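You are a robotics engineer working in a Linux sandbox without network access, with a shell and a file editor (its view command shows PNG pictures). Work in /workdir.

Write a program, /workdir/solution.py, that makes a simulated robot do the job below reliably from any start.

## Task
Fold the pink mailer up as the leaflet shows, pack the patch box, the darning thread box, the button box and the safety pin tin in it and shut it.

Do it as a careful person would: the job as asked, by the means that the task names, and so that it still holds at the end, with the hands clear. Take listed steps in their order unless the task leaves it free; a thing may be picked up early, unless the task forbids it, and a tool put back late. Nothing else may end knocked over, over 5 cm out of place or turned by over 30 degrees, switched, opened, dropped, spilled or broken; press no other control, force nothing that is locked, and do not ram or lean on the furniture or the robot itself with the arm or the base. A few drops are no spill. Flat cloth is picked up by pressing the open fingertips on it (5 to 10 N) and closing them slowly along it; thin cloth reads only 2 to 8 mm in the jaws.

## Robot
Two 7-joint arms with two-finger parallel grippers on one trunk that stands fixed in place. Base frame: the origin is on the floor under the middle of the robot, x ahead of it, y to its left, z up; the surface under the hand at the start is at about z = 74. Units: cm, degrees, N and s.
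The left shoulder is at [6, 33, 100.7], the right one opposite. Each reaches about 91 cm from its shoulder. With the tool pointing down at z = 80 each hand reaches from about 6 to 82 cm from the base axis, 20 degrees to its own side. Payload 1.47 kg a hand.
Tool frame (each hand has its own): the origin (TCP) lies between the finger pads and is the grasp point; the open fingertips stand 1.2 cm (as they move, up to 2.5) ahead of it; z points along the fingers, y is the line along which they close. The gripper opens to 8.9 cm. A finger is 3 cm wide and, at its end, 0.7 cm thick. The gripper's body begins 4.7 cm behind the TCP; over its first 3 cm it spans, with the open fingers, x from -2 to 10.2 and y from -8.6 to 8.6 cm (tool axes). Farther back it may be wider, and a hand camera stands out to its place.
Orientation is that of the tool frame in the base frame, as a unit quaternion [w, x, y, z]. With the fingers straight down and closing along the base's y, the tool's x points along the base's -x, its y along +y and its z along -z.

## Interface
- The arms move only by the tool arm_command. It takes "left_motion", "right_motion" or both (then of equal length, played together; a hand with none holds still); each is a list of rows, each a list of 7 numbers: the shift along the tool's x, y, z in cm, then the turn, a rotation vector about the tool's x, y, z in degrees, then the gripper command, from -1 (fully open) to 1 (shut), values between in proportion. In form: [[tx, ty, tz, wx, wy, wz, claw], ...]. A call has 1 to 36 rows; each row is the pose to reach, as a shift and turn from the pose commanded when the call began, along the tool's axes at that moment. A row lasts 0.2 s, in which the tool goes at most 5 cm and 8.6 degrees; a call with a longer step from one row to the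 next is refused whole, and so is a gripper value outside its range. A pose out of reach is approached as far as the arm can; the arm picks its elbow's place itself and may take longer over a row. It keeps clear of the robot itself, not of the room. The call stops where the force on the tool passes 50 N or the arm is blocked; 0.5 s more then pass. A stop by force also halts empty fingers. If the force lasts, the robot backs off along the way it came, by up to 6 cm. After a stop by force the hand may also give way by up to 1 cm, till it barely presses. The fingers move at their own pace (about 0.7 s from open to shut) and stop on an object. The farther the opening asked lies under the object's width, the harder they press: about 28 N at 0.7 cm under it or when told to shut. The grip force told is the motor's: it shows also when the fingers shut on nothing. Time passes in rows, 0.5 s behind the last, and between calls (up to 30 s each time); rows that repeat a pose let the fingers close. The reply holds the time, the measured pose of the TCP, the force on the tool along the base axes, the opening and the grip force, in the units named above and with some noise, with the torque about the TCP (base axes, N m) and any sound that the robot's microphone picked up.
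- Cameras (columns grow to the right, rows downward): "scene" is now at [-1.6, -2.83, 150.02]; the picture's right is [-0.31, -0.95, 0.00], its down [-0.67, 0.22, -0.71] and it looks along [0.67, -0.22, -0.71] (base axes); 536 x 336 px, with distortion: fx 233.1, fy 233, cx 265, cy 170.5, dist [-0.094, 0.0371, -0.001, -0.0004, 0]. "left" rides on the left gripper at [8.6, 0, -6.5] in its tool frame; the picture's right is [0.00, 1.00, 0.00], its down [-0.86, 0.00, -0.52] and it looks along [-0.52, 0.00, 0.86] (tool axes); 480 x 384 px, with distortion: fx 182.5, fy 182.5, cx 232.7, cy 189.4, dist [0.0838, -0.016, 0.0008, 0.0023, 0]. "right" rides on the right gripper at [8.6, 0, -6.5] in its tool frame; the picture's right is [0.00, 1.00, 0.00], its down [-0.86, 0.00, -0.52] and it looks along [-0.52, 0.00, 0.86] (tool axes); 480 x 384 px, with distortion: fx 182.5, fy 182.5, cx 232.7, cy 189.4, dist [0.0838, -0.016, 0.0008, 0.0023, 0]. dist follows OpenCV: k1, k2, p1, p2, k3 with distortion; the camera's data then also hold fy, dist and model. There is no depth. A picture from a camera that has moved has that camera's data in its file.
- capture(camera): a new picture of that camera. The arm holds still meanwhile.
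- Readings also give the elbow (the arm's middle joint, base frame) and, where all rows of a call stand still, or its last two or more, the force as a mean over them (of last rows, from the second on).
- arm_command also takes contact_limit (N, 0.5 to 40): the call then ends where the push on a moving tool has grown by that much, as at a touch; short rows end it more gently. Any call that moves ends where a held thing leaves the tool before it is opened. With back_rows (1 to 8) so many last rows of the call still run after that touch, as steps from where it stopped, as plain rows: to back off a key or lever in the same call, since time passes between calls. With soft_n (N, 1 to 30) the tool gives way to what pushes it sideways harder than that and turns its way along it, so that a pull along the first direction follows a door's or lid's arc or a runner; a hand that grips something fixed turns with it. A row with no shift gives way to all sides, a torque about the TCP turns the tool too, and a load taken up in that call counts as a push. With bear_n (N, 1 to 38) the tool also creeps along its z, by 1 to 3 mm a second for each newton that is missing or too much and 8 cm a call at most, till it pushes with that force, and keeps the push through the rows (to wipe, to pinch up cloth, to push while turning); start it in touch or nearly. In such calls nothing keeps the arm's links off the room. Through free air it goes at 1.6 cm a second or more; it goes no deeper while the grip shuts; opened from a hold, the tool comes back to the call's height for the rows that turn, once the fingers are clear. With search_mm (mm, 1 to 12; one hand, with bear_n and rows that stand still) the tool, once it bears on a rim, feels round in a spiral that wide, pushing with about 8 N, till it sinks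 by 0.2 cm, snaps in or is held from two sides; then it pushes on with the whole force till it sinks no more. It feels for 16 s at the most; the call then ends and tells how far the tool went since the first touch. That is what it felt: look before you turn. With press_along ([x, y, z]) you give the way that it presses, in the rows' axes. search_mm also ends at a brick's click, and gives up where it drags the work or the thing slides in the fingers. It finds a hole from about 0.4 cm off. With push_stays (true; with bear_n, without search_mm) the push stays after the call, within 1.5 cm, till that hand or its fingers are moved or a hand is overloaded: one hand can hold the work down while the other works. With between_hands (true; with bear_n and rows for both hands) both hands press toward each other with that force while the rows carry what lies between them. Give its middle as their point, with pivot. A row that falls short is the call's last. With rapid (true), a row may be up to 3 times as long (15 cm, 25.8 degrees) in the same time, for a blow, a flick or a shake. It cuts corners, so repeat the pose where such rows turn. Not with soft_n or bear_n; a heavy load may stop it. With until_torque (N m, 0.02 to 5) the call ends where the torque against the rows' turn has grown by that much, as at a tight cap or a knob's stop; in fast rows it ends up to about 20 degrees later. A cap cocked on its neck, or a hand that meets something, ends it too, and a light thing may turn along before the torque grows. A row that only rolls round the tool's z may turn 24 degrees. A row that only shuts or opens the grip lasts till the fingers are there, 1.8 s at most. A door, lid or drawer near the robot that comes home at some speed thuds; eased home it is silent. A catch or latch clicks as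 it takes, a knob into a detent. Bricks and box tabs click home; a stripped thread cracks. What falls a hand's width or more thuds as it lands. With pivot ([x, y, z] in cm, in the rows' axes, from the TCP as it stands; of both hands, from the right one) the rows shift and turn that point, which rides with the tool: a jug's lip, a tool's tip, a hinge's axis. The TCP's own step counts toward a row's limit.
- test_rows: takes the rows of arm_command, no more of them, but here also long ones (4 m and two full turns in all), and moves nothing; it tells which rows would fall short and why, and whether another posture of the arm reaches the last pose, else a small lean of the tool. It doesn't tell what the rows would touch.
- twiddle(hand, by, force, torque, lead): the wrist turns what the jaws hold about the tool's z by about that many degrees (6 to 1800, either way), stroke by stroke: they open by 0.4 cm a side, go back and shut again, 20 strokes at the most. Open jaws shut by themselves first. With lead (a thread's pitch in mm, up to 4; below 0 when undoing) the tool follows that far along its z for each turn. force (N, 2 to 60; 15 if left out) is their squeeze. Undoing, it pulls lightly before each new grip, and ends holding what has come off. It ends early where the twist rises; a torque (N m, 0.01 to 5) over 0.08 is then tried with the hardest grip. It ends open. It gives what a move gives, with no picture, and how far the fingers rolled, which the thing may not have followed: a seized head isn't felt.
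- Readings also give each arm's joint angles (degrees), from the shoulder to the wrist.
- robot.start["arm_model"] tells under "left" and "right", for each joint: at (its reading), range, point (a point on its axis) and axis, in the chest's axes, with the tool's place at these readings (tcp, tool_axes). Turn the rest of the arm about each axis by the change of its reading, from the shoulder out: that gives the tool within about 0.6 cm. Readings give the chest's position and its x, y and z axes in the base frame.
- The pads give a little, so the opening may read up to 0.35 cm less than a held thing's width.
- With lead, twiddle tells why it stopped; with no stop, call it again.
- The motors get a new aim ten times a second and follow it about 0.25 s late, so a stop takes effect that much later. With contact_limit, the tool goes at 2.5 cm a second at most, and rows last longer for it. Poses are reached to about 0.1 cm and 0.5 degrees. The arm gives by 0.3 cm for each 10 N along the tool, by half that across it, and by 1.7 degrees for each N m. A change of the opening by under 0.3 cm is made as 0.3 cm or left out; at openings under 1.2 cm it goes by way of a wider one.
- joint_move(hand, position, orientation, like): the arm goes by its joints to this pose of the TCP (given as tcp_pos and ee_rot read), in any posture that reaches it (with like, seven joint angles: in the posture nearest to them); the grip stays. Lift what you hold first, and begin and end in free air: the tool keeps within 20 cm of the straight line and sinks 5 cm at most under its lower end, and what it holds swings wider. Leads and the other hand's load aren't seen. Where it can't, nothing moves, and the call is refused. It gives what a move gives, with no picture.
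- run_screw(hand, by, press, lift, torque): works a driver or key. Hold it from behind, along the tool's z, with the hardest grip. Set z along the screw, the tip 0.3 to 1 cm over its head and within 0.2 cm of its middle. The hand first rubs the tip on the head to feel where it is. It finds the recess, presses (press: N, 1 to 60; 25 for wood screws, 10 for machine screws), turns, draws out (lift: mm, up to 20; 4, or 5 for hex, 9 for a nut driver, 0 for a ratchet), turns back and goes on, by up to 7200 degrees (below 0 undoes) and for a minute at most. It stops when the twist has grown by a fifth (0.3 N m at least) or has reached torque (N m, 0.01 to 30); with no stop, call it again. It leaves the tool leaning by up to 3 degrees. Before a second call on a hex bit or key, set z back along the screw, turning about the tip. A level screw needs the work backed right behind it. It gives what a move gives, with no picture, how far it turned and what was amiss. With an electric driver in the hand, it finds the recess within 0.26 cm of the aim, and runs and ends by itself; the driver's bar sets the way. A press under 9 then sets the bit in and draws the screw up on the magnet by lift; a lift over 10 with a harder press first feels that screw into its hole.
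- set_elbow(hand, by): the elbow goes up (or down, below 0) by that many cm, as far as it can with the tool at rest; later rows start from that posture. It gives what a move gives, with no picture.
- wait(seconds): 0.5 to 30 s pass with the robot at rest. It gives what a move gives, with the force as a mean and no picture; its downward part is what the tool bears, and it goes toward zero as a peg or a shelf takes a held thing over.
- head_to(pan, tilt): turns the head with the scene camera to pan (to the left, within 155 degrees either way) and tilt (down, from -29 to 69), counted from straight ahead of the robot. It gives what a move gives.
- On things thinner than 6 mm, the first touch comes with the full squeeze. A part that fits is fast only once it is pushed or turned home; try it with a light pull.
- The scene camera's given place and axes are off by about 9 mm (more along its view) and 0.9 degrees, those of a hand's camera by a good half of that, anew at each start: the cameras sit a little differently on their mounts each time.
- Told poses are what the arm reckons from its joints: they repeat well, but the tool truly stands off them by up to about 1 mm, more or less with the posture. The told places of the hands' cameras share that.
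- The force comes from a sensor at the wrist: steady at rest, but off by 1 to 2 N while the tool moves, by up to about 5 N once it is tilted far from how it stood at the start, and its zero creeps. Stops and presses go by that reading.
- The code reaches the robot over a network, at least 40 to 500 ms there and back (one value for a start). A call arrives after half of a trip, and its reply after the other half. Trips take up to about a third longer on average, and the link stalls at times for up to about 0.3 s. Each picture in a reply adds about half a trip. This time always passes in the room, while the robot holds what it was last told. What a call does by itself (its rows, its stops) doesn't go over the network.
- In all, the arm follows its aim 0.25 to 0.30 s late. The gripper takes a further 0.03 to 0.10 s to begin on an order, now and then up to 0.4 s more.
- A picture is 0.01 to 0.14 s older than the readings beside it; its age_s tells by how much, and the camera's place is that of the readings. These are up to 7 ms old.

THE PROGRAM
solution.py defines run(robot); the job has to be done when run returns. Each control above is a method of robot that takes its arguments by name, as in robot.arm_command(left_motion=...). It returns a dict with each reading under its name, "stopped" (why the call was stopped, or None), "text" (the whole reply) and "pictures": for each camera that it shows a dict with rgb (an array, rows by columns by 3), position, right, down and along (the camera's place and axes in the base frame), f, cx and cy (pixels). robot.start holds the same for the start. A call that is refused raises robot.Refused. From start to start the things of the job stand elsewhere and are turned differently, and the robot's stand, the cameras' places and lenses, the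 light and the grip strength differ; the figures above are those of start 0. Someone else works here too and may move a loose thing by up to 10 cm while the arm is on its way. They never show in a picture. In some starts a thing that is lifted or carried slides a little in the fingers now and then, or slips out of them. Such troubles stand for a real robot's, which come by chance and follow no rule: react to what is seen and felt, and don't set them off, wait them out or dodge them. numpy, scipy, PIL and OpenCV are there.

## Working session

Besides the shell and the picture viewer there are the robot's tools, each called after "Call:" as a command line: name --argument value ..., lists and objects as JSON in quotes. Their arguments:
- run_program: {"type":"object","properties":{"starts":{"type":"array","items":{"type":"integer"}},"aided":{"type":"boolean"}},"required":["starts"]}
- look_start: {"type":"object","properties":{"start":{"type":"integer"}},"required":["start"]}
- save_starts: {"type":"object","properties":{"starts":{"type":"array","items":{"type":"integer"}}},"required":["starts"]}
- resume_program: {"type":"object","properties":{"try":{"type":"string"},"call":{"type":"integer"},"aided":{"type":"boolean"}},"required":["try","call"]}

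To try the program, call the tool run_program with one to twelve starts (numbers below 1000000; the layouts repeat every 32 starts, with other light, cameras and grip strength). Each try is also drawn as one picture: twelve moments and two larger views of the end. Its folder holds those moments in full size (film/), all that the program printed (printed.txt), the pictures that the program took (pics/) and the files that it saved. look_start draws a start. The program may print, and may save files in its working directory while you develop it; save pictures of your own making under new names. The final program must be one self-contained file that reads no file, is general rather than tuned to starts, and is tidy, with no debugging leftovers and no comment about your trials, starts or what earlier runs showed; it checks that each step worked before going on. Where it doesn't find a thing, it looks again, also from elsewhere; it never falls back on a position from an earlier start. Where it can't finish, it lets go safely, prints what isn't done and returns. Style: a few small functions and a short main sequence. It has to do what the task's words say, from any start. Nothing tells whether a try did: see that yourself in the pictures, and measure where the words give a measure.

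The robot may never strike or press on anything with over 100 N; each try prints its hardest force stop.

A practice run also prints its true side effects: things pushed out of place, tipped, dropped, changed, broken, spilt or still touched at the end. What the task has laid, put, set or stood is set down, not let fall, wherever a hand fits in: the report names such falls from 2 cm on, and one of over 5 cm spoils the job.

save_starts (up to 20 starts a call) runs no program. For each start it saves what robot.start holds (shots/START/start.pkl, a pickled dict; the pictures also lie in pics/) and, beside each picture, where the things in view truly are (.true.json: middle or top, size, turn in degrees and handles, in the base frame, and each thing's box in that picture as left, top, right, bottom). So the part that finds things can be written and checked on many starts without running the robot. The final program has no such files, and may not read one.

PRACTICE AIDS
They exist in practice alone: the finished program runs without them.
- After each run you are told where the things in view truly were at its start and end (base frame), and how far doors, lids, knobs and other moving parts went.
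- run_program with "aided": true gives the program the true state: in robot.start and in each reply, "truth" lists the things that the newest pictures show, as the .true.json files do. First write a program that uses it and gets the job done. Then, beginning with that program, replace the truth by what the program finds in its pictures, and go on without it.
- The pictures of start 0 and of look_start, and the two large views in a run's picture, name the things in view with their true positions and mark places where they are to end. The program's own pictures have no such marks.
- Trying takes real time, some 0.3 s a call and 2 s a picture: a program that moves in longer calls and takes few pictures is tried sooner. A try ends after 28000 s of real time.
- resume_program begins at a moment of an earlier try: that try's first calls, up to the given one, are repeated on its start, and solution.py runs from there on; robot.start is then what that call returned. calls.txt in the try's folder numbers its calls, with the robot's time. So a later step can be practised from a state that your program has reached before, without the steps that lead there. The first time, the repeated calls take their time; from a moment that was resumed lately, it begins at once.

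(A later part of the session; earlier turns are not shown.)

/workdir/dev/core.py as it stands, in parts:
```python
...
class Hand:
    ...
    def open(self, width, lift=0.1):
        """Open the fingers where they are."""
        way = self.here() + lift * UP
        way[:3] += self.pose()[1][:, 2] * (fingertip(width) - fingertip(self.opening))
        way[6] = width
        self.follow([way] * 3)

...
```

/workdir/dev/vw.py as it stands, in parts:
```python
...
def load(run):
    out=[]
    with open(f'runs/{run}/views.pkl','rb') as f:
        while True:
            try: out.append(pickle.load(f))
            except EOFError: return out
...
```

```bash
cd /workdir; sed -n 720,1001p solution.py
```

```text
    """Squeeze the inner wall against the outer one, deeper each time, until its tabs click into the base."""
    clicks = hand.cell.clicks
    hand.go((-0.3, 7.2, 3.7, -10, 0, 180, 6), speed=0.7)
    for z in (3.7, 2.6, 2.3, 2.0):
        for widths in (np.linspace(hand.opening, 2, 8), np.linspace(2, 1.5, 8), np.linspace(1.5, 0, 8)):
            hand.go(*[(-0.3, 9.5 - max(width, 1) / 2, z, -10, 0, 180, width) for width in widths])
        hand.cell.wait(2)
        check(hand.read('width') > 0.7, 'the side wall is not between the fingers')
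        if hand.read('width') > 1.5:
            hand.open(3)
        elif press_tabs(hand) or hand.cell.clicks > clicks:
            return
    raise Failed('the tabs do not click home')


def fold_side(c, hand):
    """Tip the box to get under this side, raise the outer wall and roll the inner one over the ears."""
    holder = hand.other
    c.outline, c.lookout = HALF_BOX if hand is c.left else BOX, BEFORE_BOX
    pinch_front(holder)
    level = holder.here()
    holder.follow([level + holder.way(c.frame, 0, 1.15, 0.93, 0, 12, 0, 0) - holder.way(c.frame, *[0] * 7)], 0.3)
    hand.go((-2, 26, 16, 0, 40, 270, 0), (-1, 27.5, 8, 0, 40, 270, 0), (-1, 27.2, 3.3, 0, 40, 270, 0))
    hand.go(behind_side(20), behind_side(30), speed=1.5)
    holder.follow([level], 0.3)
    holder.press(7)
    hand.go(*[behind_side(angle) for angle in range(40, 91, 10)], speed=2)
    hand.go(*[behind_side(angle) for angle in range(100, 181, 10)], speed=1)
    latch_side(hand)
    hand.rise(14)
    hand.go((-3, 20, 16, 0, 10, 240, 2))
    holder.open(5)
    look(c)


# ---------------------------------------------------------------- packing

CARRY = (-10, 0, 180)
ON_TABLE = grid(np.arange(28, 82), np.arange(-64, 65), np.arange(0, 180, 15))
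ROUND_ITEM = grid(np.arange(-12, 13), np.arange(-12, 13), np.arange(0, 180, 10))
SEARCH_FROM = [(8, 30, 22, 10, 0, 210), (16, 24, 20, -10, 20, 330), (-8, 26, 24, 0, 10, 270)]


def find_item(c, item, first):
    """Look for an item over both sides of the table, from several places."""
    for place in (*SEARCH_FROM, c.lookout):
        for hand in (first, first.other):
            hand.go((*place, 8.9))
            pose = spot_item(hand.view(), item, ON_TABLE)
            hand.park()
            if pose is not None:
                return pose
    raise Failed('it is not in sight')


def across(hand, item, pose):
    """The frame in which to grip an item, turned so that the camera keeps off the box."""
    lowest = 35 if abs(pose[1] - hand.cell.frame[1]) > 29 else 125
    turned = 55 if item is ITEMS['safety pin tin'] else (hand.side * pose[2] - lowest) % 180
    return np.array([*pose[:2], hand.side * (lowest + turned)])


def pick_up(hand, item, pose):
    """Come down on an item, looking again on the way, and grip it. Gives the frame that it lay in."""
    def lower(z, room, speed, aside=0):
        way = hand.way(across(hand, item, pose), aside, 0, z, *CARRY, width + room)
        check(not hand.follow([way], speed, **{'contact_limit': 6} if z < 5 else {}), 'a finger came down on something')

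    def sight(z):
        for aside in (0, 4, -4):
            lower(z, 2.5, 3, aside)
            seen = spot_item(hand.view(), item, pose + ROUND_ITEM)
            if seen is not None:
                return seen
        raise Failed('it is not where it was')

    width = 2 * abs(item.points[:, 1]).max()
    for z in (14, 8, 3.5):
        for _ in range(4):
            last, pose = pose, sight(z)
            if np.linalg.norm((pose - last)[:2]) < 1.5:
                break
            hand.rise(8)
    lower(2.6, 1.3, 1.5)
    lower(0.55, 1.3, 0.5)
    frame = across(hand, item, pose)
    hand.follow([hand.way(frame, 0, 0, 0.55, *CARRY, width + room) for room in (0.6, 0, -1, -1, -1)])
    check(abs(hand.read('width') - width) < 0.4, 'the grip missed it')
    return frame


def carry(hand, ways):
    """Follow the waypoints as long as the hand keeps what it holds; tells whether it did."""
    width = hand.read('width')
    for way in ways:
        hand.follow([way], 3)
        if abs(hand.read('width') - width) > 0.4:
            print('An item slipped out of the fingers.')
            return False
    return True


def set_down(hand, frame, x, level):
    """Lower what the hand holds until it bears; lets go and tells so only if that is not far over this level."""
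    width, hold = hand.read('width'), hand.opening
    if not hand.follow([hand.way(frame, x, 0, level + 1.6, *CARRY, hold)], 0.5, contact_limit=5):
        hand.follow([hand.way(frame, x, 0, 0.1, *CARRY, hold)], 0.3, contact_limit=3)
    rests = hand.height() < min(level + 2, RIM - 1.5)
    if rests:
        hand.open(width + 1, 0.05)
    hand.rise(11.5)
    return rests


def showing(c, item):
    """How much of the inside of the box shows an item's colour from straight above."""
    look(c)
    c.left.go((-4, 8, 14, 0, 0, 270, 0), speed=2)
    colours = c.left.view().colour(placed(grid(np.arange(-4.5, 4.6, 0.3), np.arange(-8, 8.1, 0.3)), c.frame), 3)
    c.left.go((*c.lookout, 0))
    return is_tinted(colours, item.tint).mean()


def pack(c, name):
    """Lay an item in the middle of the box, on those that are in it."""
    item, count = ITEMS[name], list(ITEMS).index(name)
    before = showing(c, item)
    pose = find_item(c, item, c.hands[count % 2])
    hand = c.left if pose[1] > c.frame[1] else c.right
    home = pick_up(hand, item, pose)
    hold = hand.opening
    way_in = [hand.way(home, 0, 0, 10.5, *CARRY, hold), hand.way(c.frame, -1.5, 21, 10.5, *CARRY, hold),
              hand.way(c.frame, 0.35, 0, 10.5, *CARRY, hold)]
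    if carry(hand, way_in) and not set_down(hand, c.frame, 0.35, 0.3 + 1.63 * count) and carry(hand, way_in[::-1]):
        set_down(hand, home, 0, 0.3)
    if abs(hand.here()[1] - c.frame[1]) < 12:
        hand.go((-4, 4, 14, *CARRY, hand.opening), (-8, 20, 16, -10, 0, 250, 6))
    check(showing(c, item) > before + 0.07, 'it is not in the box')


# ---------------------------------------------------------------- the lid

def hold_rim(hand):
    """Hold the box down by the rim of its front wall."""
    pose = (-25, 0, 180, 8)
    hand.go((-8, 18, 18, -10, 10, 240, 8), (-8, 10, 16, *pose), (-FRONT, 1, 11, *pose))
    hand.go((-FRONT, 1, 8.5, *pose), speed=1.5)
    hand.press(20)
    check(abs(hand.height() - RIM) < 0.8, 'the hand does not bear on the rim')


def leave_rim(hand):
    hand.rise(14)
    hand.go((-8, 18, 18, -10, 10, 240, 8))


def round_wing(angle):
    """One finger behind the lid, the other one on the wing when it is bent by this angle."""
    x, y = np.array([BACK, 8.22]) + np.interp(angle, [110, 160], [5.3, 3.4]) * cs(90 + angle) + 0.15 * cs(angle)
    front = x + np.interp(angle, [70, 90], [0.65, 0])
    back = BACK + np.interp(angle, [90, 135], [2, 0.15])
    return ((front + back) / 2, y + 0.75, 11.7, 0, 60, 450, back - front)


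def fold_wing(c, hand):
    """Bend a wing almost onto the lid, so that it springs back to square."""
    hold_rim(hand.other)
    hand.go((1, 23, 18, 0, 35, 360, 1), (9, 20, 15, 0, 60, 450, 1), (8.5, 14.3, 11.7, 0, 60, 450, 1))
    hand.go(*[round_wing(angle) for angle in (*range(0, 140, 10), *range(140, 161, 5))], speed=1)
    c.wait(3)
    hand.go(*[round_wing(angle) for angle in range(150, 79, -10)], (3.5, 19, 14, 0, 60, 450, 7), speed=2)
    hand.go((0, 24, 18, 0, 35, 360, 6))
    leave_rim(hand.other)
    view = look(c)[c.hands.index(hand)]
    check(pink_at(c, view, [BACK], hand.side * np.array([12.5, 13.5]), 13) < 0.5, 'the wing still sticks out')


def on_flap(angle, width, y=5.2):
    """Level fingers about the tuck flap when it is bent by this angle."""
    lid = np.interp(angle, [0, 20], [0, 8])
    x, z = np.array([BACK, RIM]) + 9.96 * cs(90 + lid) + 4.3 * cs(90 + lid + angle)
    return (x, y, z, 0, 90, 450 - lid - angle, width)


def fold_flap(c):
    hand = c.left
    hold_rim(hand.other)
    hand.go((2, 22, 20, 0, 50, 380, 5), on_flap(0, 5, 16), on_flap(0, 5), speed=3)
    hand.go(*[on_flap(0, width) for width in (4, 3, 2, 1, 0, 0, 0)])
    check(0.15 < hand.read('width') < 0.5, 'the flap is not between the fingers')
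    hand.go(*[on_flap(angle, 0) for angle in range(5, 91, 5)])
    c.wait(3)
    check(hand.read('width') > 0.15, 'the flap slipped out of the fingers')
    hand.go(*[on_flap(angle, 0) for angle in range(80, 49, -10)], *[on_flap(50, 3)] * 3, on_flap(50, 3, 16))
    hand.go((-4, 24, 22, 0, 30, 360, 7))
    leave_rim(hand.other)
    look(c)


def astride_flap(lid, flap, width=5):
    """Open fingers over the crease between lid and flap, one on each, when they are at these angles."""
    x, z = np.array([BACK, RIM]) + 9.96 * cs(90 + lid) + 0.15 / cs(flap / 2)[0] * cs(lid + flap / 2)
    back, front = np.tan(np.radians([lid, 180 - lid - flap]))
    depth = width / (back + front)
    return (x + depth * back - width / 2, 0, z - depth, 0, 0, 270, width)


def on_lid(lid):
    """The rear one of the open fingers on the lid when it is at this angle."""
    x, z = np.array([BACK, RIM]) + 4.3 * cs(90 + lid) + 0.15 * cs(lid)
    width = np.interp(lid, [62, 80], [5, 8])
    return (x - width / 2, 0, z, 0, 0, 270, width)


def shut_lid(c):
    """Lead the flap in behind the front wall and press the lid home."""
    hand = c.left
    hand.go((-2, 16, 27, 0, 0, 270, 7), (3.5, 0, 26, 0, 0, 270, 7))
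    hand.go((3.2, 0, 18, 0, 0, 270, 7), speed=1.5)
    for lid, flap in ((8, 92), (14, 97), (20, 104), (28, 112), (36, 120), (44, 126), (50, 128), (56, 127), (62, 121)):
        hand.go(astride_flap(lid, flap), speed=1)
    for lid in range(68, 93, 6):
        hand.go(on_lid(lid), speed=1)
    hand.rise(18)
    hand.go((-3.5, 0, 18, 0, 0, 180, 8), (-3.5, 0, 9.5, 0, 0, 180, 8), speed=2.5)
    hand.press(12)
    check(hand.height() < RIM + 0.3, 'the lid does not go down')
    c.wait(10)
    hand.rise(14)
    hand.go((-3, 20, 16, 0, 10, 240, 6))
    left, right = look(c)
    outside = (pink_at(c, left, [-1, 0, 1], [12], RIM), pink_at(c, right, [-1, 0, 1], [-12], RIM),
               pink_at(c, left, [-6.5], [0, 3, 6], 0))
    check(max(outside) < 0.5, 'a wing or the flap is outside the box')


# ---------------------------------------------------------------- the job

def let_go(c):
    """Open the hands and take them up and aside."""
    for hand in sorted(c.hands, key=Hand.height, reverse=True):
        with suppress(Failed):
            if hand.read('gripper_force') > 5 and hand.read('width') > 0.1:
                hand.open(min(hand.read('width') + 1.5, 8.9))
            hand.rise(19)
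            hand.park()


def attempt(c, name, step, *arguments):
    """Do a step, if need be again after a new look; tells whether it worked."""
    for count in range(6):
        try:
            if count and step is not lay_square:
                look(c)
            step(c, *arguments)
            return True
        except Failed as trouble:
            print(f'Trouble trying to {name}: {trouble}.')
            let_go(c)
    return False


def plan(c):
    return [('lay the blank square', lay_square),
            ('start the back crease', start_back_crease),
            ('start the front crease', start_front_crease),
            ('raise the back wall', raise_back),
            ('raise the front wall', raise_front),
            *[(f'fold the {hand.name} ears', fold_ears, hand) for hand in c.hands],
            *[(f'fold and latch the {hand.name} side', fold_side, hand) for hand in c.hands],
            *[(f'pack the {name}', pack, name) for name in ITEMS],
            *[(f'fold the {hand.name} wing', fold_wing, hand) for hand in c.hands],
            ('fold the tuck flap', fold_flap),
            ('shut the lid', shut_lid)]


def run(robot):
    c = Cell(robot)
    todo = plan(c)
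    while todo and attempt(c, *todo[0]):
        todo.pop(0)
    print('Not done: ' + '; '.join(step[0] for step in todo) if todo else 'The mailer is folded, packed and shut.')
```

View /workdir/runs/072_start1008/film.png

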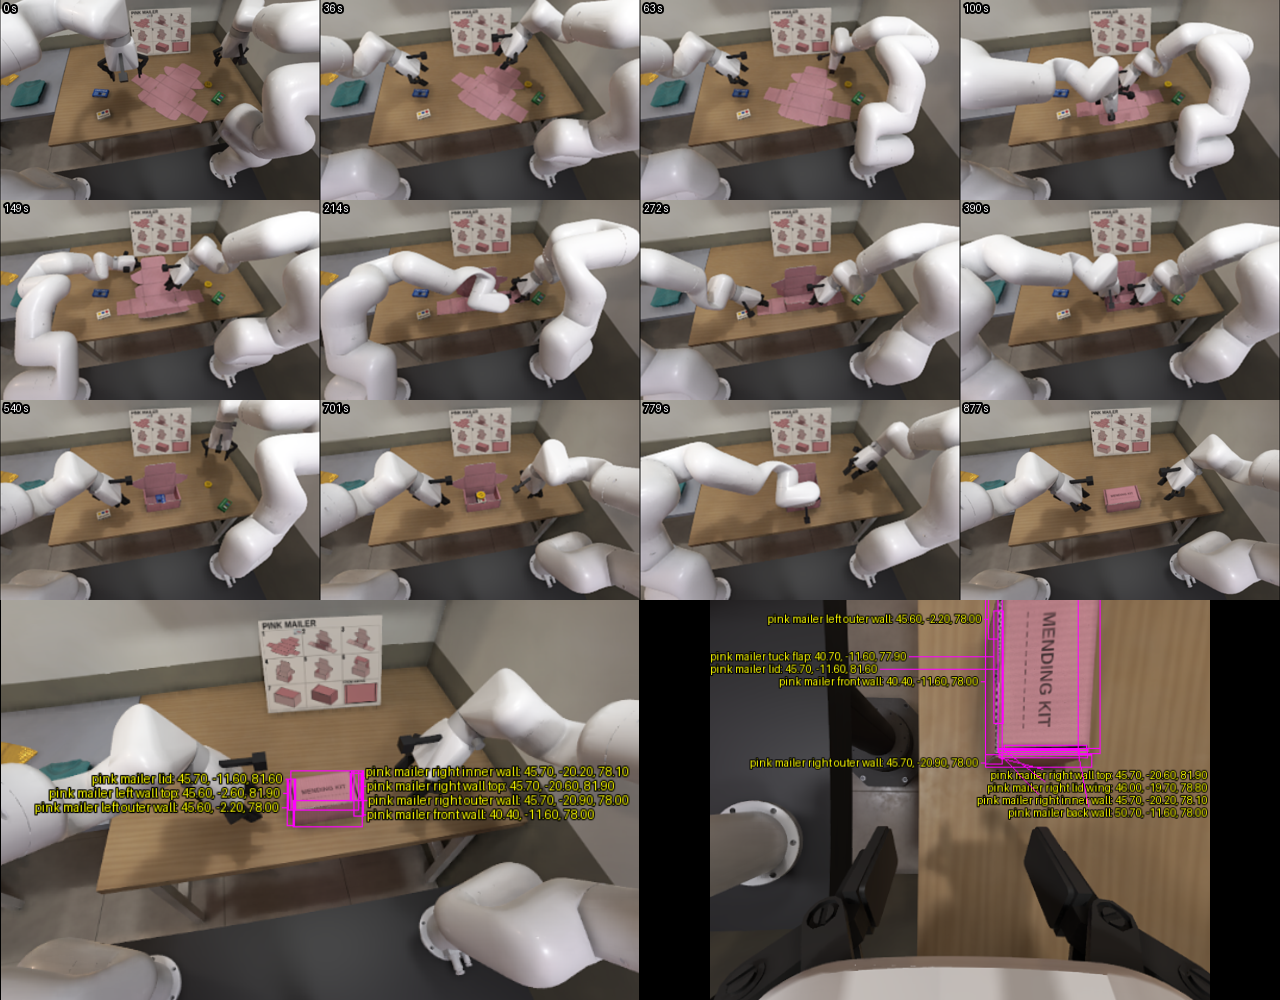

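```bash
cd /workdir; cat > dev/montage.py <<'EOF'
import sys,glob,json,os
import numpy as np
from PIL import Image, ImageDraw
runs=sorted(glob.glob(f'runs/{sys.argv[1]}_start*'))
tiles=[]
for r in runs:
    # last top view (left camera looking steeply down over the box)
    js=sorted(glob.glob(r+'/pics/*_left.json'),key=lambda p:int(os.path.basename(p).split('_')[0]))
    tops=[]
    for j in js:
        d=json.load(open(j))
        al=d.get('along') or d.get('looks_along')
        tops.append((j,d))
    last=Image.open(js[-1][:-5]+'.png')
    fin=Image.open(sorted(glob.glob(r+'/film/*.png'))[-1])
    # the top view is the last left picture whose view direction differs from the lookout's
    ref=np.array(tops[-1][1]['along'])
    top=[j for j,d in tops if np.dot(ref,d['along'])<0.95][-1]
    t=Image.open(top[:-5]+'.png')
    tile=Image.new('RGB',(640,256))
    tile.paste(t.resize((320,256)),(0,0)); tile.paste(last.resize((320,256)),(320,0))
    ImageDraw.Draw(tile).text((4,4),r.split('start')[1],fill='yellow')
    tiles.append(tile)
W=3
im=Image.new('RGB',(640*W,256*((len(tiles)+W-1)//W)))
for k,t in enumerate(tiles): im.paste(t,(640*(k%W),256*(k//W)))
im.save(f'montage_{sys.argv[1]}.png')
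EOF
cat runs/072_start1008/pics/500_left.json | head -c 600; python3 dev/montage.py 072; for d in runs/072_*; do echo $d; cat $d/printed.txt; done
```

```text
{"position": [35.66, 2.41, 104.68], "right": [-1.0, -0.0086, -0.0012], "down": [-0.0087, 0.9998, 0.022], "along": [0.001, 0.0221, -0.9998], "f": 182.5, "cx": 232.7, "cy": 189.4, "fy": 182.5, "dist": [0.0838, -0.016, 0.0008, 0.0023, 0], "model": "radial", "age_s": 0.032}runs/072_start1000
The mailer is folded, packed and shut.
runs/072_start1001
The mailer is folded, packed and shut.
runs/072_start1002
The mailer is folded, packed and shut.
runs/072_start1003
The mailer is folded, packed and shut.
runs/072_start1004
The mailer is folded, packed and shut.
runs/072_start1005
The mailer is folded, packed and shut.
runs/072_start1006
The mailer is folded, packed and shut.
runs/072_start1007
The mailer is folded, packed and shut.
runs/072_start1008
An item slipped out of the fingers.
Trouble trying to pack the safety pin tin: it is not in the box.
The mailer is folded, packed and shut.
runs/072_start1009
The mailer is folded, packed and shut.
runs/072_start1010
An item slipped out of the fingers.
Trouble trying to pack the darning thread box: it is not in the box.
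The mailer is folded, packed and shut.
runs/072_start1011
The mailer is folded, packed and shut.
```

View /workdir/montage_072.png

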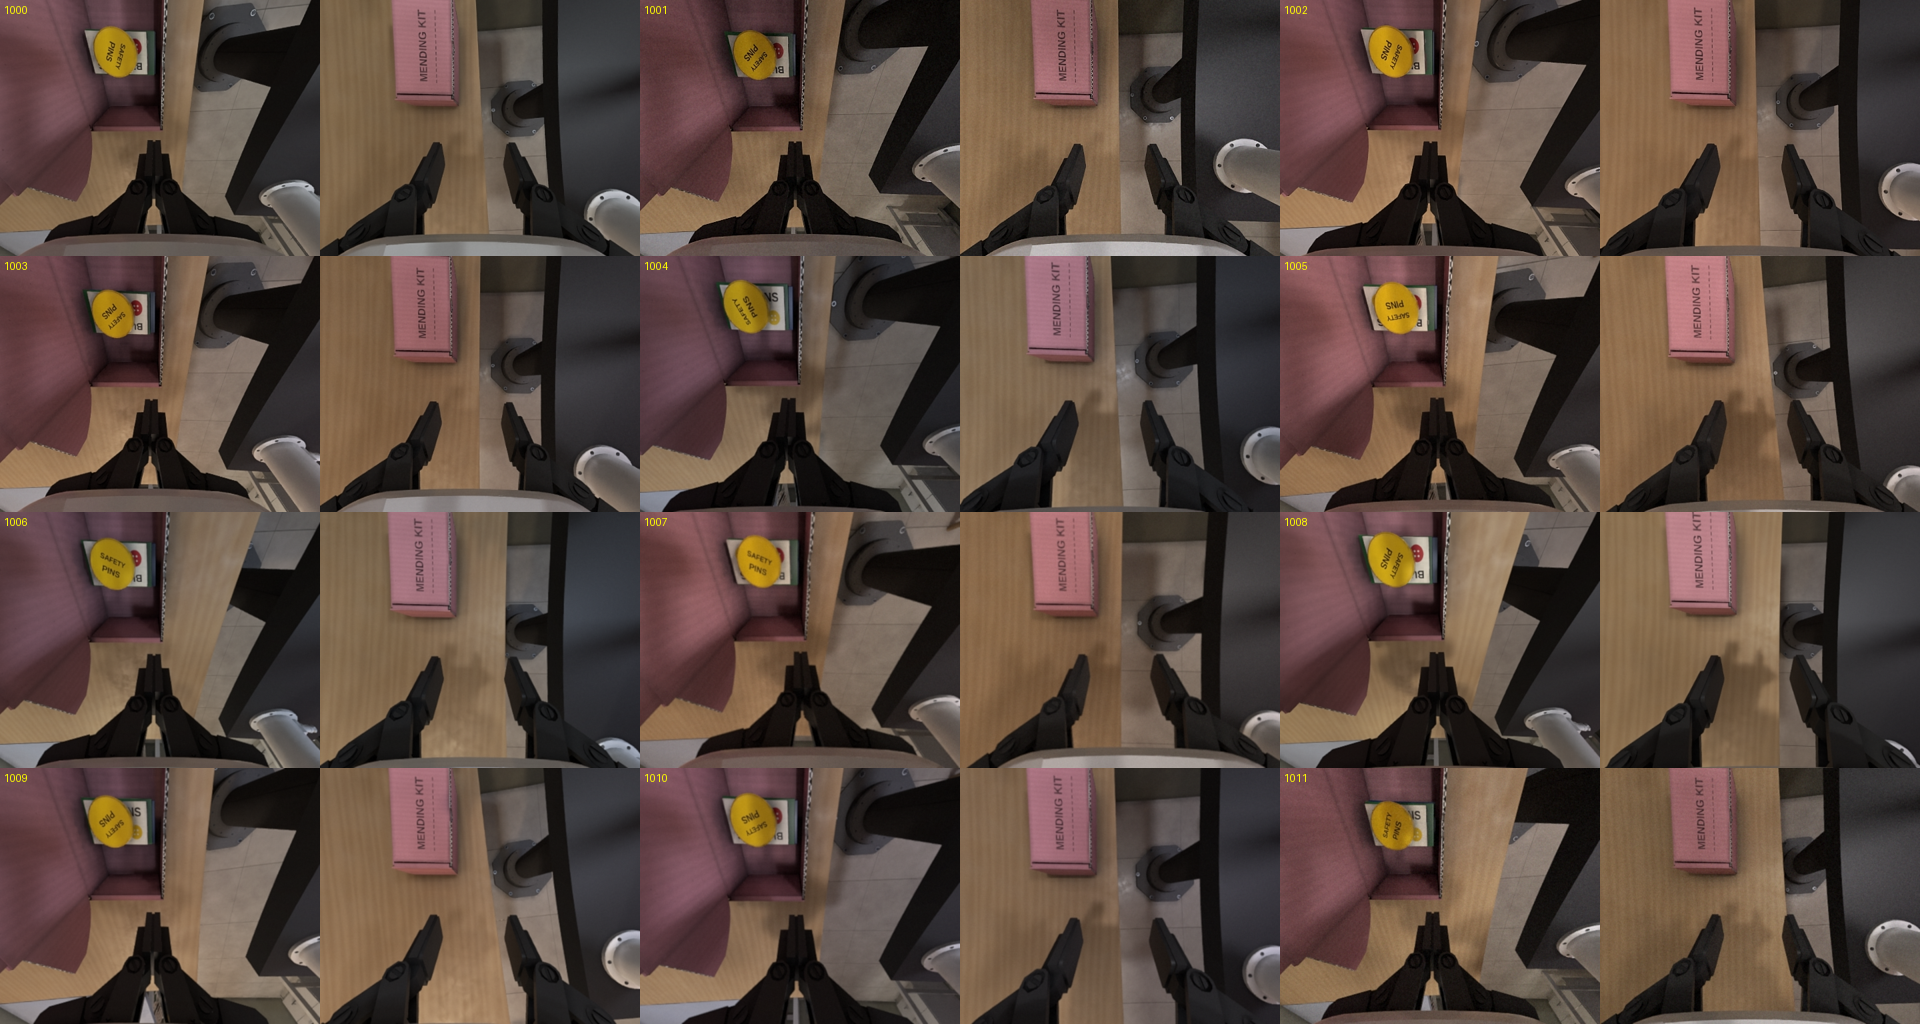

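Call:
run_program --starts '[1012,1013,1014,1015,1016,1017,1018,1019,1020,1021]'

```text
start 1012: the program ran to its end; ended at 854 s after 433 calls; force stops 0; side effects: none; picture: runs/073_start1012/film.png
truly, at the start (base frame, cm): pink mailer middle [46.8, 0.0, 74.1], turned -90.0 degrees; patch box middle [53.9, 31.8, 74.8], turned 95.0 degrees; pink mailer inside top [47.2, 0.0, 74.3], turned -90.0 degrees; darning thread box middle [45.4, -39.1, 74.8], turned 116.0 degrees; button box middle [42.6, 39.4, 74.8], turned -50.0 degrees; safety pin tin middle [59.6, -31.6, 74.8], turned -107.0 degrees; pink mailer right back ear middle [55.7, -11.3, 74.1], turned to 0.0 degrees (shut 90.0, open 0.0); pink mailer left outer wall middle [46.8, 13.2, 74.1], turned to -0.0 degrees (shut 90.0, open 0.0); pink mailer right lid wing middle [64.5, -11.0, 74.1], turned to 0.0 degrees (shut 90.0, open 0.0); pink mailer left wall top middle [46.8, 17.4, 74.1], turned to 0.0 degrees (shut 90.0, open 0.0); pink mailer right inner wall middle [46.8, -21.5, 74.1], turned to 0.0 degrees (shut 90.0, open 0.0); pink mailer right wall top middle [46.8, -17.4, 74.1], turned to 0.0 degrees (shut 90.0, open 0.0); pink mailer left front ear middle [37.9, 11.3, 74.1], turned to -0.0 degrees (shut 90.0, open 0.0); pink mailer left inner wall middle [46.8, 21.5, 74.1], turned to 0.0 degrees (shut 90.0, open 0.0); pink mailer right outer wall middle [46.8, -13.2, 74.1], turned to -0.0 degrees (shut 90.0, open 0.0); pink mailer left back ear middle [55.6, 11.3, 74.1], turned to 0.0 degrees (shut 90.0, open 0.0)
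truly, at the end (base frame, cm): pink mailer middle [54.5, -18.4, 74.1], turned -153.0 degrees; patch box middle [54.7, -18.0, 75.1], turned -63.0 degrees; pink mailer inside top [54.7, -18.8, 74.3], turned -153.0 degrees; darning thread box middle [54.6, -17.8, 76.7], turned 117.0 degrees; button box middle [54.6, -17.8, 78.4], turned 117.0 degrees; safety pin tin middle [54.3, -17.7, 80.0], turned -76.0 degrees; pink mailer right lid wing middle [47.6, -24.7, 86.8], turned to 73.9 degrees (shut 90.0, open 0.0); pink mailer right wall top middle [46.5, -22.5, 81.9], turned to 86.5 degrees (shut 90.0, open 0.0); pink mailer right outer wall middle [46.2, -22.6, 78.0], turned to 89.7 degrees (shut 90.0, open 0.0); pink mailer right inner wall middle [46.8, -22.3, 78.1], turned to 92.9 degrees (shut 90.0, open 0.0); pink mailer left lid wing middle [62.7, -16.9, 86.8], turned to 93.7 degrees (shut 90.0, open 0.0); pink mailer left wall top middle [62.5, -14.3, 81.9], turned to 87.2 degrees (shut 90.0, open 0.0); pink mailer tuck flap middle [55.7, -20.9, 94.2], turned to 49.0 degrees (shut 90.0, open 0.0); pink mailer left outer wall middle [62.8, -14.2, 78.0], turned to 89.6 degrees (shut 90.0, open 0.0); pink mailer left inner wall middle [62.2, -14.5, 78.1], turned to 92.3 degrees (shut 90.0, open 0.0); pink mailer front wall middle [52.1, -13.8, 78.0], turned to 89.4 degrees (shut 90.0, open 0.0)
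truly, parts that move: pink mailer right back ear turns from 90 (shut) to 0 (open) degrees: 0 at the start, -68.2 to 147.2 on the way, 89.5 at the end; pink mailer left outer wall turns from 90 (shut) to 0 (open) degrees: -0 at the start, -0 to 90.3 on the way, 89.6 at the end; pink mailer right lid wing turns from 90 (shut) to 0 (open) degrees: 0 at the start, 0 to 160.6 on the way, 73.9 at the end; pink mailer left wall top turns from 90 (shut) to 0 (open) degrees: 0 at the start, 0 to 97.5 on the way, 87.2 at the end; pink mailer right inner wall turns from 90 (shut) to 0 (open) degrees: 0 at the start, 0 to 109.1 on the way, 92.9 at the end; pink mailer right wall top turns from 90 (shut) to 0 (open) degrees: 0 at the start, -1 to 98 on the way, 86.5 at the end; pink mailer left front ear turns from 90 (shut) to 0 (open) degrees: -0 at the start, -24.2 to 147.2 on the way, 89.5 at the end; pink mailer left inner wall turns from 90 (shut) to 0 (open) degrees: 0 at the start, 0 to 109.4 on the way, 92.3 at the end
Trouble trying to fold the left wing: stopped in row 8 (right hand): the arm was blocked (forearm on something outside); the commanded pose is now the measured one.
Trouble trying to fold the tuck flap: stopped in row 8 (right hand): the arm was blocked (forearm on something outside); the commanded pose is now the measured one.
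Trouble trying to fold the tuck flap: the flap is not between the fingers.
Trouble trying to fold the tuck flap: the flap is not between the fingers.
Trouble trying to fold the tuck flap: the left hand fell short.
Trouble trying to fold the tuck flap: a move was refused: it found no way there; nothing moved.
Trouble trying to fold the tuck flap: a move was refused: it found no way there; nothing moved.
Not done: fold the tuck flap; shut the lid

start 1013: the program ran to its end; ended at 942 s after 442 calls; force stops 0; side effects: none; picture: runs/073_start1013/film.png
truly, at the start (base frame, cm): pink mailer middle [51.8, -10.0, 74.1], turned -90.0 degrees; patch box middle [63.7, 21.0, 74.8], turned 4.0 degrees; pink mailer inside top [52.2, -10.0, 74.3], turned -90.0 degrees; darning thread box middle [50.2, -44.9, 74.8], turned -98.0 degrees; button box middle [45.7, 22.4, 74.8], turned 156.0 degrees; safety pin tin middle [60.5, -39.3, 74.8], turned 83.0 degrees; pink mailer left wall top middle [51.8, 7.4, 74.1], turned to 0.0 degrees (shut 90.0, open 0.0); pink mailer left inner wall middle [51.8, 11.5, 74.1], turned to 0.0 degrees (shut 90.0, open 0.0); pink mailer left front ear middle [42.9, 1.3, 74.1], turned to -0.0 degrees (shut 90.0, open 0.0); pink mailer left outer wall middle [51.8, 3.2, 74.1], turned to -0.0 degrees (shut 90.0, open 0.0); pink mailer left back ear middle [60.6, 1.3, 74.1], turned to 0.0 degrees (shut 90.0, open 0.0); pink mailer front wall middle [42.8, -10.0, 74.1], turned to -0.0 degrees (shut 90.0, open 0.0); pink mailer right inner wall middle [51.8, -31.5, 74.1], turned to 0.0 degrees (shut 90.0, open 0.0); pink mailer right wall top middle [51.8, -27.4, 74.1], turned to 0.0 degrees (shut 90.0, open 0.0);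 pink mailer right front ear middle [43.0, -21.3, 74.1], turned to -0.0 degrees (shut 90.0, open 0.0); pink mailer right outer wall middle [51.8, -23.2, 74.1], turned to -0.0 degrees (shut 90.0, open 0.0)
truly, at the end (base frame, cm): pink mailer right wall top middle [47.3, -19.4, 81.9], turned to 88.3 degrees (shut 90.0, open 0.0); pink mailer left wall top middle [47.9, -1.4, 81.9], turned to 87.9 degrees (shut 90.0, open 0.0); pink mailer right outer wall middle [47.3, -19.7, 78.0], turned to 89.7 degrees (shut 90.0, open 0.0); pink mailer right lid wing middle [47.6, -18.5, 78.8], turned to 92.0 degrees (shut 90.0, open 0.0); pink mailer right inner wall middle [47.3, -19.0, 78.1], turned to 91.2 degrees (shut 90.0, open 0.0); pink mailer left outer wall middle [47.9, -1.0, 78.0], turned to 89.7 degrees (shut 90.0, open 0.0); pink mailer left lid wing middle [48.1, -2.3, 78.8], turned to 92.9 degrees (shut 90.0, open 0.0); pink mailer left inner wall middle [47.8, -1.7, 78.1], turned to 91.6 degrees (shut 90.0, open 0.0); pink mailer lid middle [47.6, -10.4, 81.6], turned to 91.5 degrees (shut 90.0, open 0.0); pink mailer front wall middle [42.4, -10.2, 78.0], turned to 89.3 degrees (shut 90.0, open 0.0); pink mailer tuck flap middle [42.7, -10.2, 77.9], turned to 88.2 degrees (shut 90.0, open 0.0); pink mailer back wall middle [52.7, -10.5, 78.0], turned to 91.0 degrees (shut 90.0, open 0.0)
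truly, parts that move: pink mailer left wall top turns from 90 (shut) to 0 (open) degrees: 0 at the start, 0 to 97.7 on the way, 87.9 at the end; pink mailer left inner wall turns from 90 (shut) to 0 (open) degrees: 0 at the start, 0 to 110.3 on the way, 91.6 at the end; pink mailer left front ear turns from 90 (shut) to 0 (open) degrees: -0 at the start, -26.3 to 155.2 on the way, 89.5 at the end; pink mailer left outer wall turns from 90 (shut) to 0 (open) degrees: -0 at the start, -0 to 90.3 on the way, 89.7 at the end; pink mailer left back ear turns from 90 (shut) to 0 (open) degrees: 0 at the start, -70.7 to 146.4 on the way, 89.5 at the end; pink mailer front wall turns from 90 (shut) to 0 (open) degrees: -0 at the start, -0 to 147.7 on the way, 89.3 at the end; pink mailer right inner wall turns from 90 (shut) to 0 (open) degrees: 0 at the start, 0 to 110.3 on the way, 91.2 at the end; pink mailer right wall top turns from 90 (shut) to 0 (open) degrees: 0 at the start, -0.9 to 97.9 on the way, 88.3 at the end
An item slipped out of the fingers.
Trouble trying to pack the button box: it is not in the box.
The mailer is folded, packed and shut.

start 1014: the program ran to its end; ended at 1031 s after 428 calls; force stops 0; side effects: none; picture: runs/073_start1014/film.png
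truly, at the start (base frame, cm): pink mailer middle [51.8, -5.0, 74.1], turned -90.0 degrees; patch box middle [64.2, 24.2, 74.8], turned 174.0 degrees; pink mailer inside top [52.2, -5.0, 74.3], turned -90.0 degrees; darning thread box middle [46.0, -41.1, 74.8], turned 8.0 degrees; button box middle [53.5, 26.6, 74.8], turned 51.0 degrees; safety pin tin middle [62.4, -41.4, 74.8], turned 85.0 degrees; pink mailer left inner wall middle [51.8, 16.5, 74.1], turned to 0.0 degrees (shut 90.0, open 0.0); pink mailer left wall top middle [51.8, 12.4, 74.1], turned to 0.0 degrees (shut 90.0, open 0.0); pink mailer left front ear middle [42.9, 6.3, 74.1], turned to -0.0 degrees (shut 90.0, open 0.0); pink mailer left outer wall middle [51.8, 8.2, 74.1], turned to -0.0 degrees (shut 90.0, open 0.0); pink mailer left back ear middle [60.6, 6.3, 74.1], turned to 0.0 degrees (shut 90.0, open 0.0); pink mailer front wall middle [42.8, -5.0, 74.1], turned to -0.0 degrees (shut 90.0, open 0.0); pink mailer right front ear middle [43.0, -16.3, 74.1], turned to -0.0 degrees (shut 90.0, open 0.0); pink mailer right outer wall middle [51.8, -18.2, 74.1], turned to -0.0 degrees (shut 90.0, open 0.0); pink mailer right wall top middle [51.8, -22.4, 74.1], turned to 0.0 degrees (shut 90.0, open 0.0); pink mailer right inner wall middle [51.8, -26.5, 74.1], turned to 0.0 degrees (shut 90.0, open 0.0)
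truly, at the end (base frame, cm): pink mailer right wall top middle [46.8, -18.3, 81.9], turned to 88.6 degrees (shut 90.0, open 0.0); pink mailer left wall top middle [47.1, -0.2, 81.9], turned to 87.1 degrees (shut 90.0, open 0.0); pink mailer right outer wall middle [46.8, -18.6, 78.0], turned to 89.7 degrees (shut 90.0, open 0.0); pink mailer right lid wing middle [47.1, -17.4, 78.8], turned to 92.0 degrees (shut 90.0, open 0.0); pink mailer left outer wall middle [47.1, 0.1, 78.0], turned to 89.7 degrees (shut 90.0, open 0.0); pink mailer left lid wing middle [47.3, -1.2, 78.8], turned to 92.1 degrees (shut 90.0, open 0.0); pink mailer right inner wall middle [46.8, -17.9, 78.1], turned to 90.9 degrees (shut 90.0, open 0.0); pink mailer left inner wall middle [47.1, -0.6, 78.1], turned to 92.4 degrees (shut 90.0, open 0.0); pink mailer lid middle [47.0, -9.3, 81.6], turned to 91.4 degrees (shut 90.0, open 0.0); pink mailer front wall middle [41.7, -9.2, 78.0], turned to 89.3 degrees (shut 90.0, open 0.0); pink mailer tuck flap middle [42.0, -9.2, 77.9], turned to 88.3 degrees (shut 90.0, open 0.0); pink mailer back wall middle [52.0, -9.3, 78.0], turned to 91.0 degrees (shut 90.0, open 0.0)
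truly, parts that move: pink mailer left inner wall turns from 90 (shut) to 0 (open) degrees: 0 at the start, -0.1 to 109.3 on the way, 92.4 at the end; pink mailer left wall top turns from 90 (shut) to 0 (open) degrees: 0 at the start, 0 to 95.7 on the way, 87.1 at the end; pink mailer left front ear turns from 90 (shut) to 0 (open) degrees: -0 at the start, -26.1 to 148.7 on the way, 89.5 at the end; pink mailer left outer wall turns from 90 (shut) to 0 (open) degrees: -0 at the start, -0 to 90.3 on the way, 89.7 at the end; pink mailer left back ear turns from 90 (shut) to 0 (open) degrees: 0 at the start, -69.7 to 146.1 on the way, 89.5 at the end; pink mailer front wall turns from 90 (shut) to 0 (open) degrees: -0 at the start, -0.1 to 147.7 on the way, 89.3 at the end; pink mailer right front ear turns from 90 (shut) to 0 (open) degrees: -0 at the start, -26.1 to 148 on the way, 89.5 at the end; pink mailer right outer wall turns from 90 (shut) to 0 (open) degrees: -0 at the start, -0 to 90.3 on the way, 89.7 at the end
The mailer is folded, packed and shut.

start 1015: the program ran to its end; ended at 863 s after 421 calls; force stops 0; side effects: none; picture: runs/073_start1015/film.png
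truly, at the start (base frame, cm): pink mailer middle [56.7, 0.3, 74.1], turned -87.0 degrees; patch box middle [66.5, 31.0, 74.8], turned -105.0 degrees; pink mailer inside top [57.1, 0.3, 74.3], turned -87.0 degrees; darning thread box middle [51.4, -31.1, 74.8], turned 80.0 degrees; button box middle [54.3, 37.2, 74.8], turned -113.0 degrees; safety pin tin middle [65.7, -32.3, 74.8], turned 137.0 degrees; pink mailer right front ear middle [48.5, -11.4, 74.1], turned to -0.0 degrees (shut 90.0, open 0.0); pink mailer right outer wall middle [57.4, -12.9, 74.1], turned to -0.0 degrees (shut 90.0, open 0.0); pink mailer right wall top middle [57.6, -17.1, 74.1], turned to 0.0 degrees (shut 90.0, open 0.0); pink mailer front wall middle [47.8, -0.2, 74.1], turned to -0.0 degrees (shut 90.0, open 0.0); pink mailer right inner wall middle [57.8, -21.2, 74.1], turned to 0.0 degrees (shut 90.0, open 0.0); pink mailer left front ear middle [47.3, 11.1, 74.1], turned to -0.0 degrees (shut 90.0, open 0.0); pink mailer left wall top middle [55.8, 17.6, 74.1], turned to 0.0 degrees (shut 90.0, open 0.0); pink mailer left outer wall middle [56.0, 13.5, 74.1], turned to -0.0 degrees (shut 90.0, open 0.0); pink mailer left inner wall middle [55.6, 21.7, 74.1], turned to 0.0 degrees (shut 90.0, open 0.0); pink mailer right back ear middle [66.1, -10.5, 74.1], turned to 0.0 degrees (shut 90.0, open 0.0)
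truly, at the end (base frame, cm): pink mailer right wall top middle [49.6, -9.5, 81.9], turned to 88.8 degrees (shut 90.0, open 0.0); pink mailer left wall top middle [50.4, 8.5, 81.9], turned to 88.1 degrees (shut 90.0, open 0.0); pink mailer right outer wall middle [49.5, -9.9, 78.0], turned to 89.7 degrees (shut 90.0, open 0.0); pink mailer right lid wing middle [49.9, -8.6, 78.8], turned to 93.1 degrees (shut 90.0, open 0.0); pink mailer right inner wall middle [49.6, -9.1, 78.1], turned to 90.7 degrees (shut 90.0, open 0.0); pink mailer left outer wall middle [50.4, 8.8, 78.0], turned to 89.7 degrees (shut 90.0, open 0.0); pink mailer left lid wing middle [50.6, 7.6, 78.8], turned to 90.3 degrees (shut 90.0, open 0.0); pink mailer left inner wall middle [50.4, 8.1, 78.1], turned to 91.4 degrees (shut 90.0, open 0.0); pink mailer lid middle [50.0, -0.5, 81.6], turned to 91.4 degrees (shut 90.0, open 0.0); pink mailer front wall middle [44.8, -0.3, 78.0], turned to 89.3 degrees (shut 90.0, open 0.0); pink mailer tuck flap middle [45.1, -0.3, 77.9], turned to 88.3 degrees (shut 90.0, open 0.0); pink mailer back wall middle [55.0, -0.7, 78.0], turned to 91.0 degrees (shut 90.0, open 0.0)
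truly, parts that move: pink mailer right front ear turns from 90 (shut) to 0 (open) degrees: -0 at the start, -26.5 to 153.8 on the way, 89.5 at the end; pink mailer right outer wall turns from 90 (shut) to 0 (open) degrees: -0 at the start, -0 to 90.3 on the way, 89.7 at the end; pink mailer right wall top turns from 90 (shut) to 0 (open) degrees: 0 at the start, -1 to 98.5 on the way, 88.8 at the end; pink mailer front wall turns from 90 (shut) to 0 (open) degrees: -0 at the start, -0.4 to 147.7 on the way, 89.3 at the end; pink mailer right inner wall turns from 90 (shut) to 0 (open) degrees: 0 at the start, 0 to 109.8 on the way, 90.7 at the end; pink mailer left front ear turns from 90 (shut) to 0 (open) degrees: -0 at the start, -26.5 to 147.2 on the way, 89.5 at the end; pink mailer left wall top turns from 90 (shut) to 0 (open) degrees: 0 at the start, 0 to 97.3 on the way, 88.1 at the end; pink mailer left outer wall turns from 90 (shut) to 0 (open) degrees: -0 at the start, -0 to 90.3 on the way, 89.7 at the end
The mailer is folded, packed and shut.

start 1016: the program ran to its end; ended at 860 s after 419 calls; force stops 0; side effects: none; picture: runs/073_start1016/film.png
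truly, at the start (base frame, cm): pink mailer middle [56.7, 3.4, 74.1], turned -94.0 degrees; patch box middle [63.5, 36.1, 74.8], turned 177.0 degrees; pink mailer inside top [57.1, 3.4, 74.3], turned -94.0 degrees; darning thread box middle [55.3, -27.3, 74.8], turned -162.0 degrees; button box middle [54.0, 40.5, 74.8], turned 90.0 degrees; safety pin tin middle [62.5, -35.1, 74.8], turned 89.0 degrees; pink mailer left front ear middle [48.6, 15.3, 74.1], turned to -0.0 degrees (shut 90.0, open 0.0); pink mailer left outer wall middle [57.5, 16.6, 74.1], turned to -0.0 degrees (shut 90.0, open 0.0); pink mailer left wall top middle [57.8, 20.8, 74.1], turned to 0.0 degrees (shut 90.0, open 0.0); pink mailer front wall middle [47.8, 4.0, 74.1], turned to -0.0 degrees (shut 90.0, open 0.0); pink mailer left inner wall middle [58.1, 24.9, 74.1], turned to 0.0 degrees (shut 90.0, open 0.0); pink mailer right front ear middle [47.2, -7.3, 74.1], turned to -0.0 degrees (shut 90.0, open 0.0); pink mailer left back ear middle [66.3, 14.1, 74.1], turned to 0.0 degrees (shut 90.0, open 0.0); pink mailer right wall top middle [55.6, -13.9, 74.1], turned to 0.0 degrees (shut 90.0, open 0.0); pink mailer right outer wall middle [55.9, -9.7, 74.1], turned to -0.0 degrees (shut 90.0, open 0.0); pink mailer right inner wall middle [55.4, -18.0, 74.1], turned to 0.0 degrees (shut 90.0, open 0.0)
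truly, at the end (base frame, cm): pink mailer right wall top middle [50.2, -4.9, 81.9], turned to 89.6 degrees (shut 90.0, open 0.0); pink mailer left wall top middle [50.5, 13.1, 81.9], turned to 88.2 degrees (shut 90.0, open 0.0); pink mailer right outer wall middle [50.2, -5.2, 78.0], turned to 89.7 degrees (shut 90.0, open 0.0); pink mailer right lid wing middle [50.5, -3.9, 78.8], turned to 93.1 degrees (shut 90.0, open 0.0); pink mailer right inner wall middle [50.2, -4.5, 78.1], turned to 89.9 degrees (shut 90.0, open 0.0); pink mailer left outer wall middle [50.5, 13.5, 78.0], turned to 89.7 degrees (shut 90.0, open 0.0); pink mailer left lid wing middle [50.8, 12.2, 78.8], turned to 91.7 degrees (shut 90.0, open 0.0); pink mailer left inner wall middle [50.5, 12.8, 78.1], turned to 91.3 degrees (shut 90.0, open 0.0); pink mailer lid middle [50.4, 4.1, 81.6], turned to 91.5 degrees (shut 90.0, open 0.0); pink mailer front wall middle [45.2, 4.2, 78.0], turned to 89.3 degrees (shut 90.0, open 0.0); pink mailer tuck flap middle [45.5, 4.2, 77.9], turned to 88.2 degrees (shut 90.0, open 0.0); pink mailer back wall middle [55.4, 4.0, 78.0], turned to 91.0 degrees (shut 90.0, open 0.0)
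truly, parts that move: pink mailer left front ear turns from 90 (shut) to 0 (open) degrees: -0 at the start, -27.8 to 148.9 on the way, 89.5 at the end; pink mailer left outer wall turns from 90 (shut) to 0 (open) degrees: -0 at the start, -0 to 90.3 on the way, 89.7 at the end; pink mailer left wall top turns from 90 (shut) to 0 (open) degrees: 0 at the start, 0 to 97.5 on the way, 88.2 at the end; pink mailer front wall turns from 90 (shut) to 0 (open) degrees: -0 at the start, -1.2 to 148.6 on the way, 89.3 at the end; pink mailer left inner wall turns from 90 (shut) to 0 (open) degrees: 0 at the start, 0 to 109.1 on the way, 91.3 at the end; pink mailer right front ear turns from 90 (shut) to 0 (open) degrees: -0 at the start, -27.8 to 151 on the way, 89.5 at the end; pink mailer left back ear turns from 90 (shut) to 0 (open) degrees: 0 at the start, -66.1 to 145.9 on the way, 89.5 at the end; pink mailer right wall top turns from 90 (shut) to 0 (open) degrees: 0 at the start, -1 to 99.2 on the way, 89.6 at the end
The mailer is folded, packed and shut.

start 1017: the program ran to its end; ended at 994 s after 419 calls; force stops 0; side effects: none; picture: runs/073_start1017/film.png
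truly, at the start (base frame, cm): pink mailer middle [51.9, -1.5, 74.1], turned -96.0 degrees; patch box middle [64.3, 32.6, 74.8], turned -61.0 degrees; pink mailer inside top [52.3, -1.6, 74.3], turned -96.0 degrees; darning thread box middle [49.6, -42.2, 74.8], turned 109.0 degrees; button box middle [45.9, 31.7, 74.8], turned -27.0 degrees; safety pin tin middle [63.3, -34.3, 74.8], turned 54.0 degrees; pink mailer left front ear middle [44.3, 10.6, 74.1], turned to -0.0 degrees (shut 90.0, open 0.0); pink mailer right front ear middle [41.9, -11.8, 74.1], turned to -0.0 degrees (shut 90.0, open 0.0); pink mailer right outer wall middle [50.5, -14.7, 74.1], turned to -0.0 degrees (shut 90.0, open 0.0); pink mailer right wall top middle [50.0, -18.8, 74.1], turned to 0.0 degrees (shut 90.0, open 0.0); pink mailer left wall top middle [53.7, 15.7, 74.1], turned to 0.0 degrees (shut 90.0, open 0.0); pink mailer left inner wall middle [54.2, 19.8, 74.1], turned to 0.0 degrees (shut 90.0, open 0.0); pink mailer right inner wall middle [49.6, -22.9, 74.1], turned to 0.0 degrees (shut 90.0, open 0.0); pink mailer left outer wall middle [53.3, 11.6, 74.1], turned to -0.0 degrees (shut 90.0, open 0.0); pink mailer front wall middle [43.0, -0.6, 74.1], turned to -0.0 degrees (shut 90.0, open 0.0); pink mailer right back ear middle [59.5, -13.7, 74.1], turned to 0.0 degrees (shut 90.0, open 0.0)
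truly, at the end (base frame, cm): pink mailer right wall top middle [46.2, -11.1, 81.9], turned to 88.1 degrees (shut 90.0, open 0.0); pink mailer left wall top middle [46.7, 7.0, 81.9], turned to 87.4 degrees (shut 90.0, open 0.0); pink mailer right outer wall middle [46.2, -11.4, 78.0], turned to 89.7 degrees (shut 90.0, open 0.0); pink mailer right lid wing middle [46.5, -10.2, 78.8], turned to 91.8 degrees (shut 90.0, open 0.0); pink mailer left outer wall middle [46.7, 7.3, 78.0], turned to 89.7 degrees (shut 90.0, open 0.0); pink mailer left lid wing middle [46.9, 6.1, 78.8], turned to 91.3 degrees (shut 90.0, open 0.0); pink mailer left inner wall middle [46.7, 6.6, 78.1], turned to 92.1 degrees (shut 90.0, open 0.0); pink mailer lid middle [46.5, -2.1, 81.6], turned to 91.4 degrees (shut 90.0, open 0.0); pink mailer front wall middle [41.3, -1.9, 78.0], turned to 89.3 degrees (shut 90.0, open 0.0); pink mailer tuck flap middle [41.6, -1.9, 77.9], turned to 88.3 degrees (shut 90.0, open 0.0); pink mailer back wall middle [51.5, -2.2, 78.0], turned to 91.0 degrees (shut 90.0, open 0.0)
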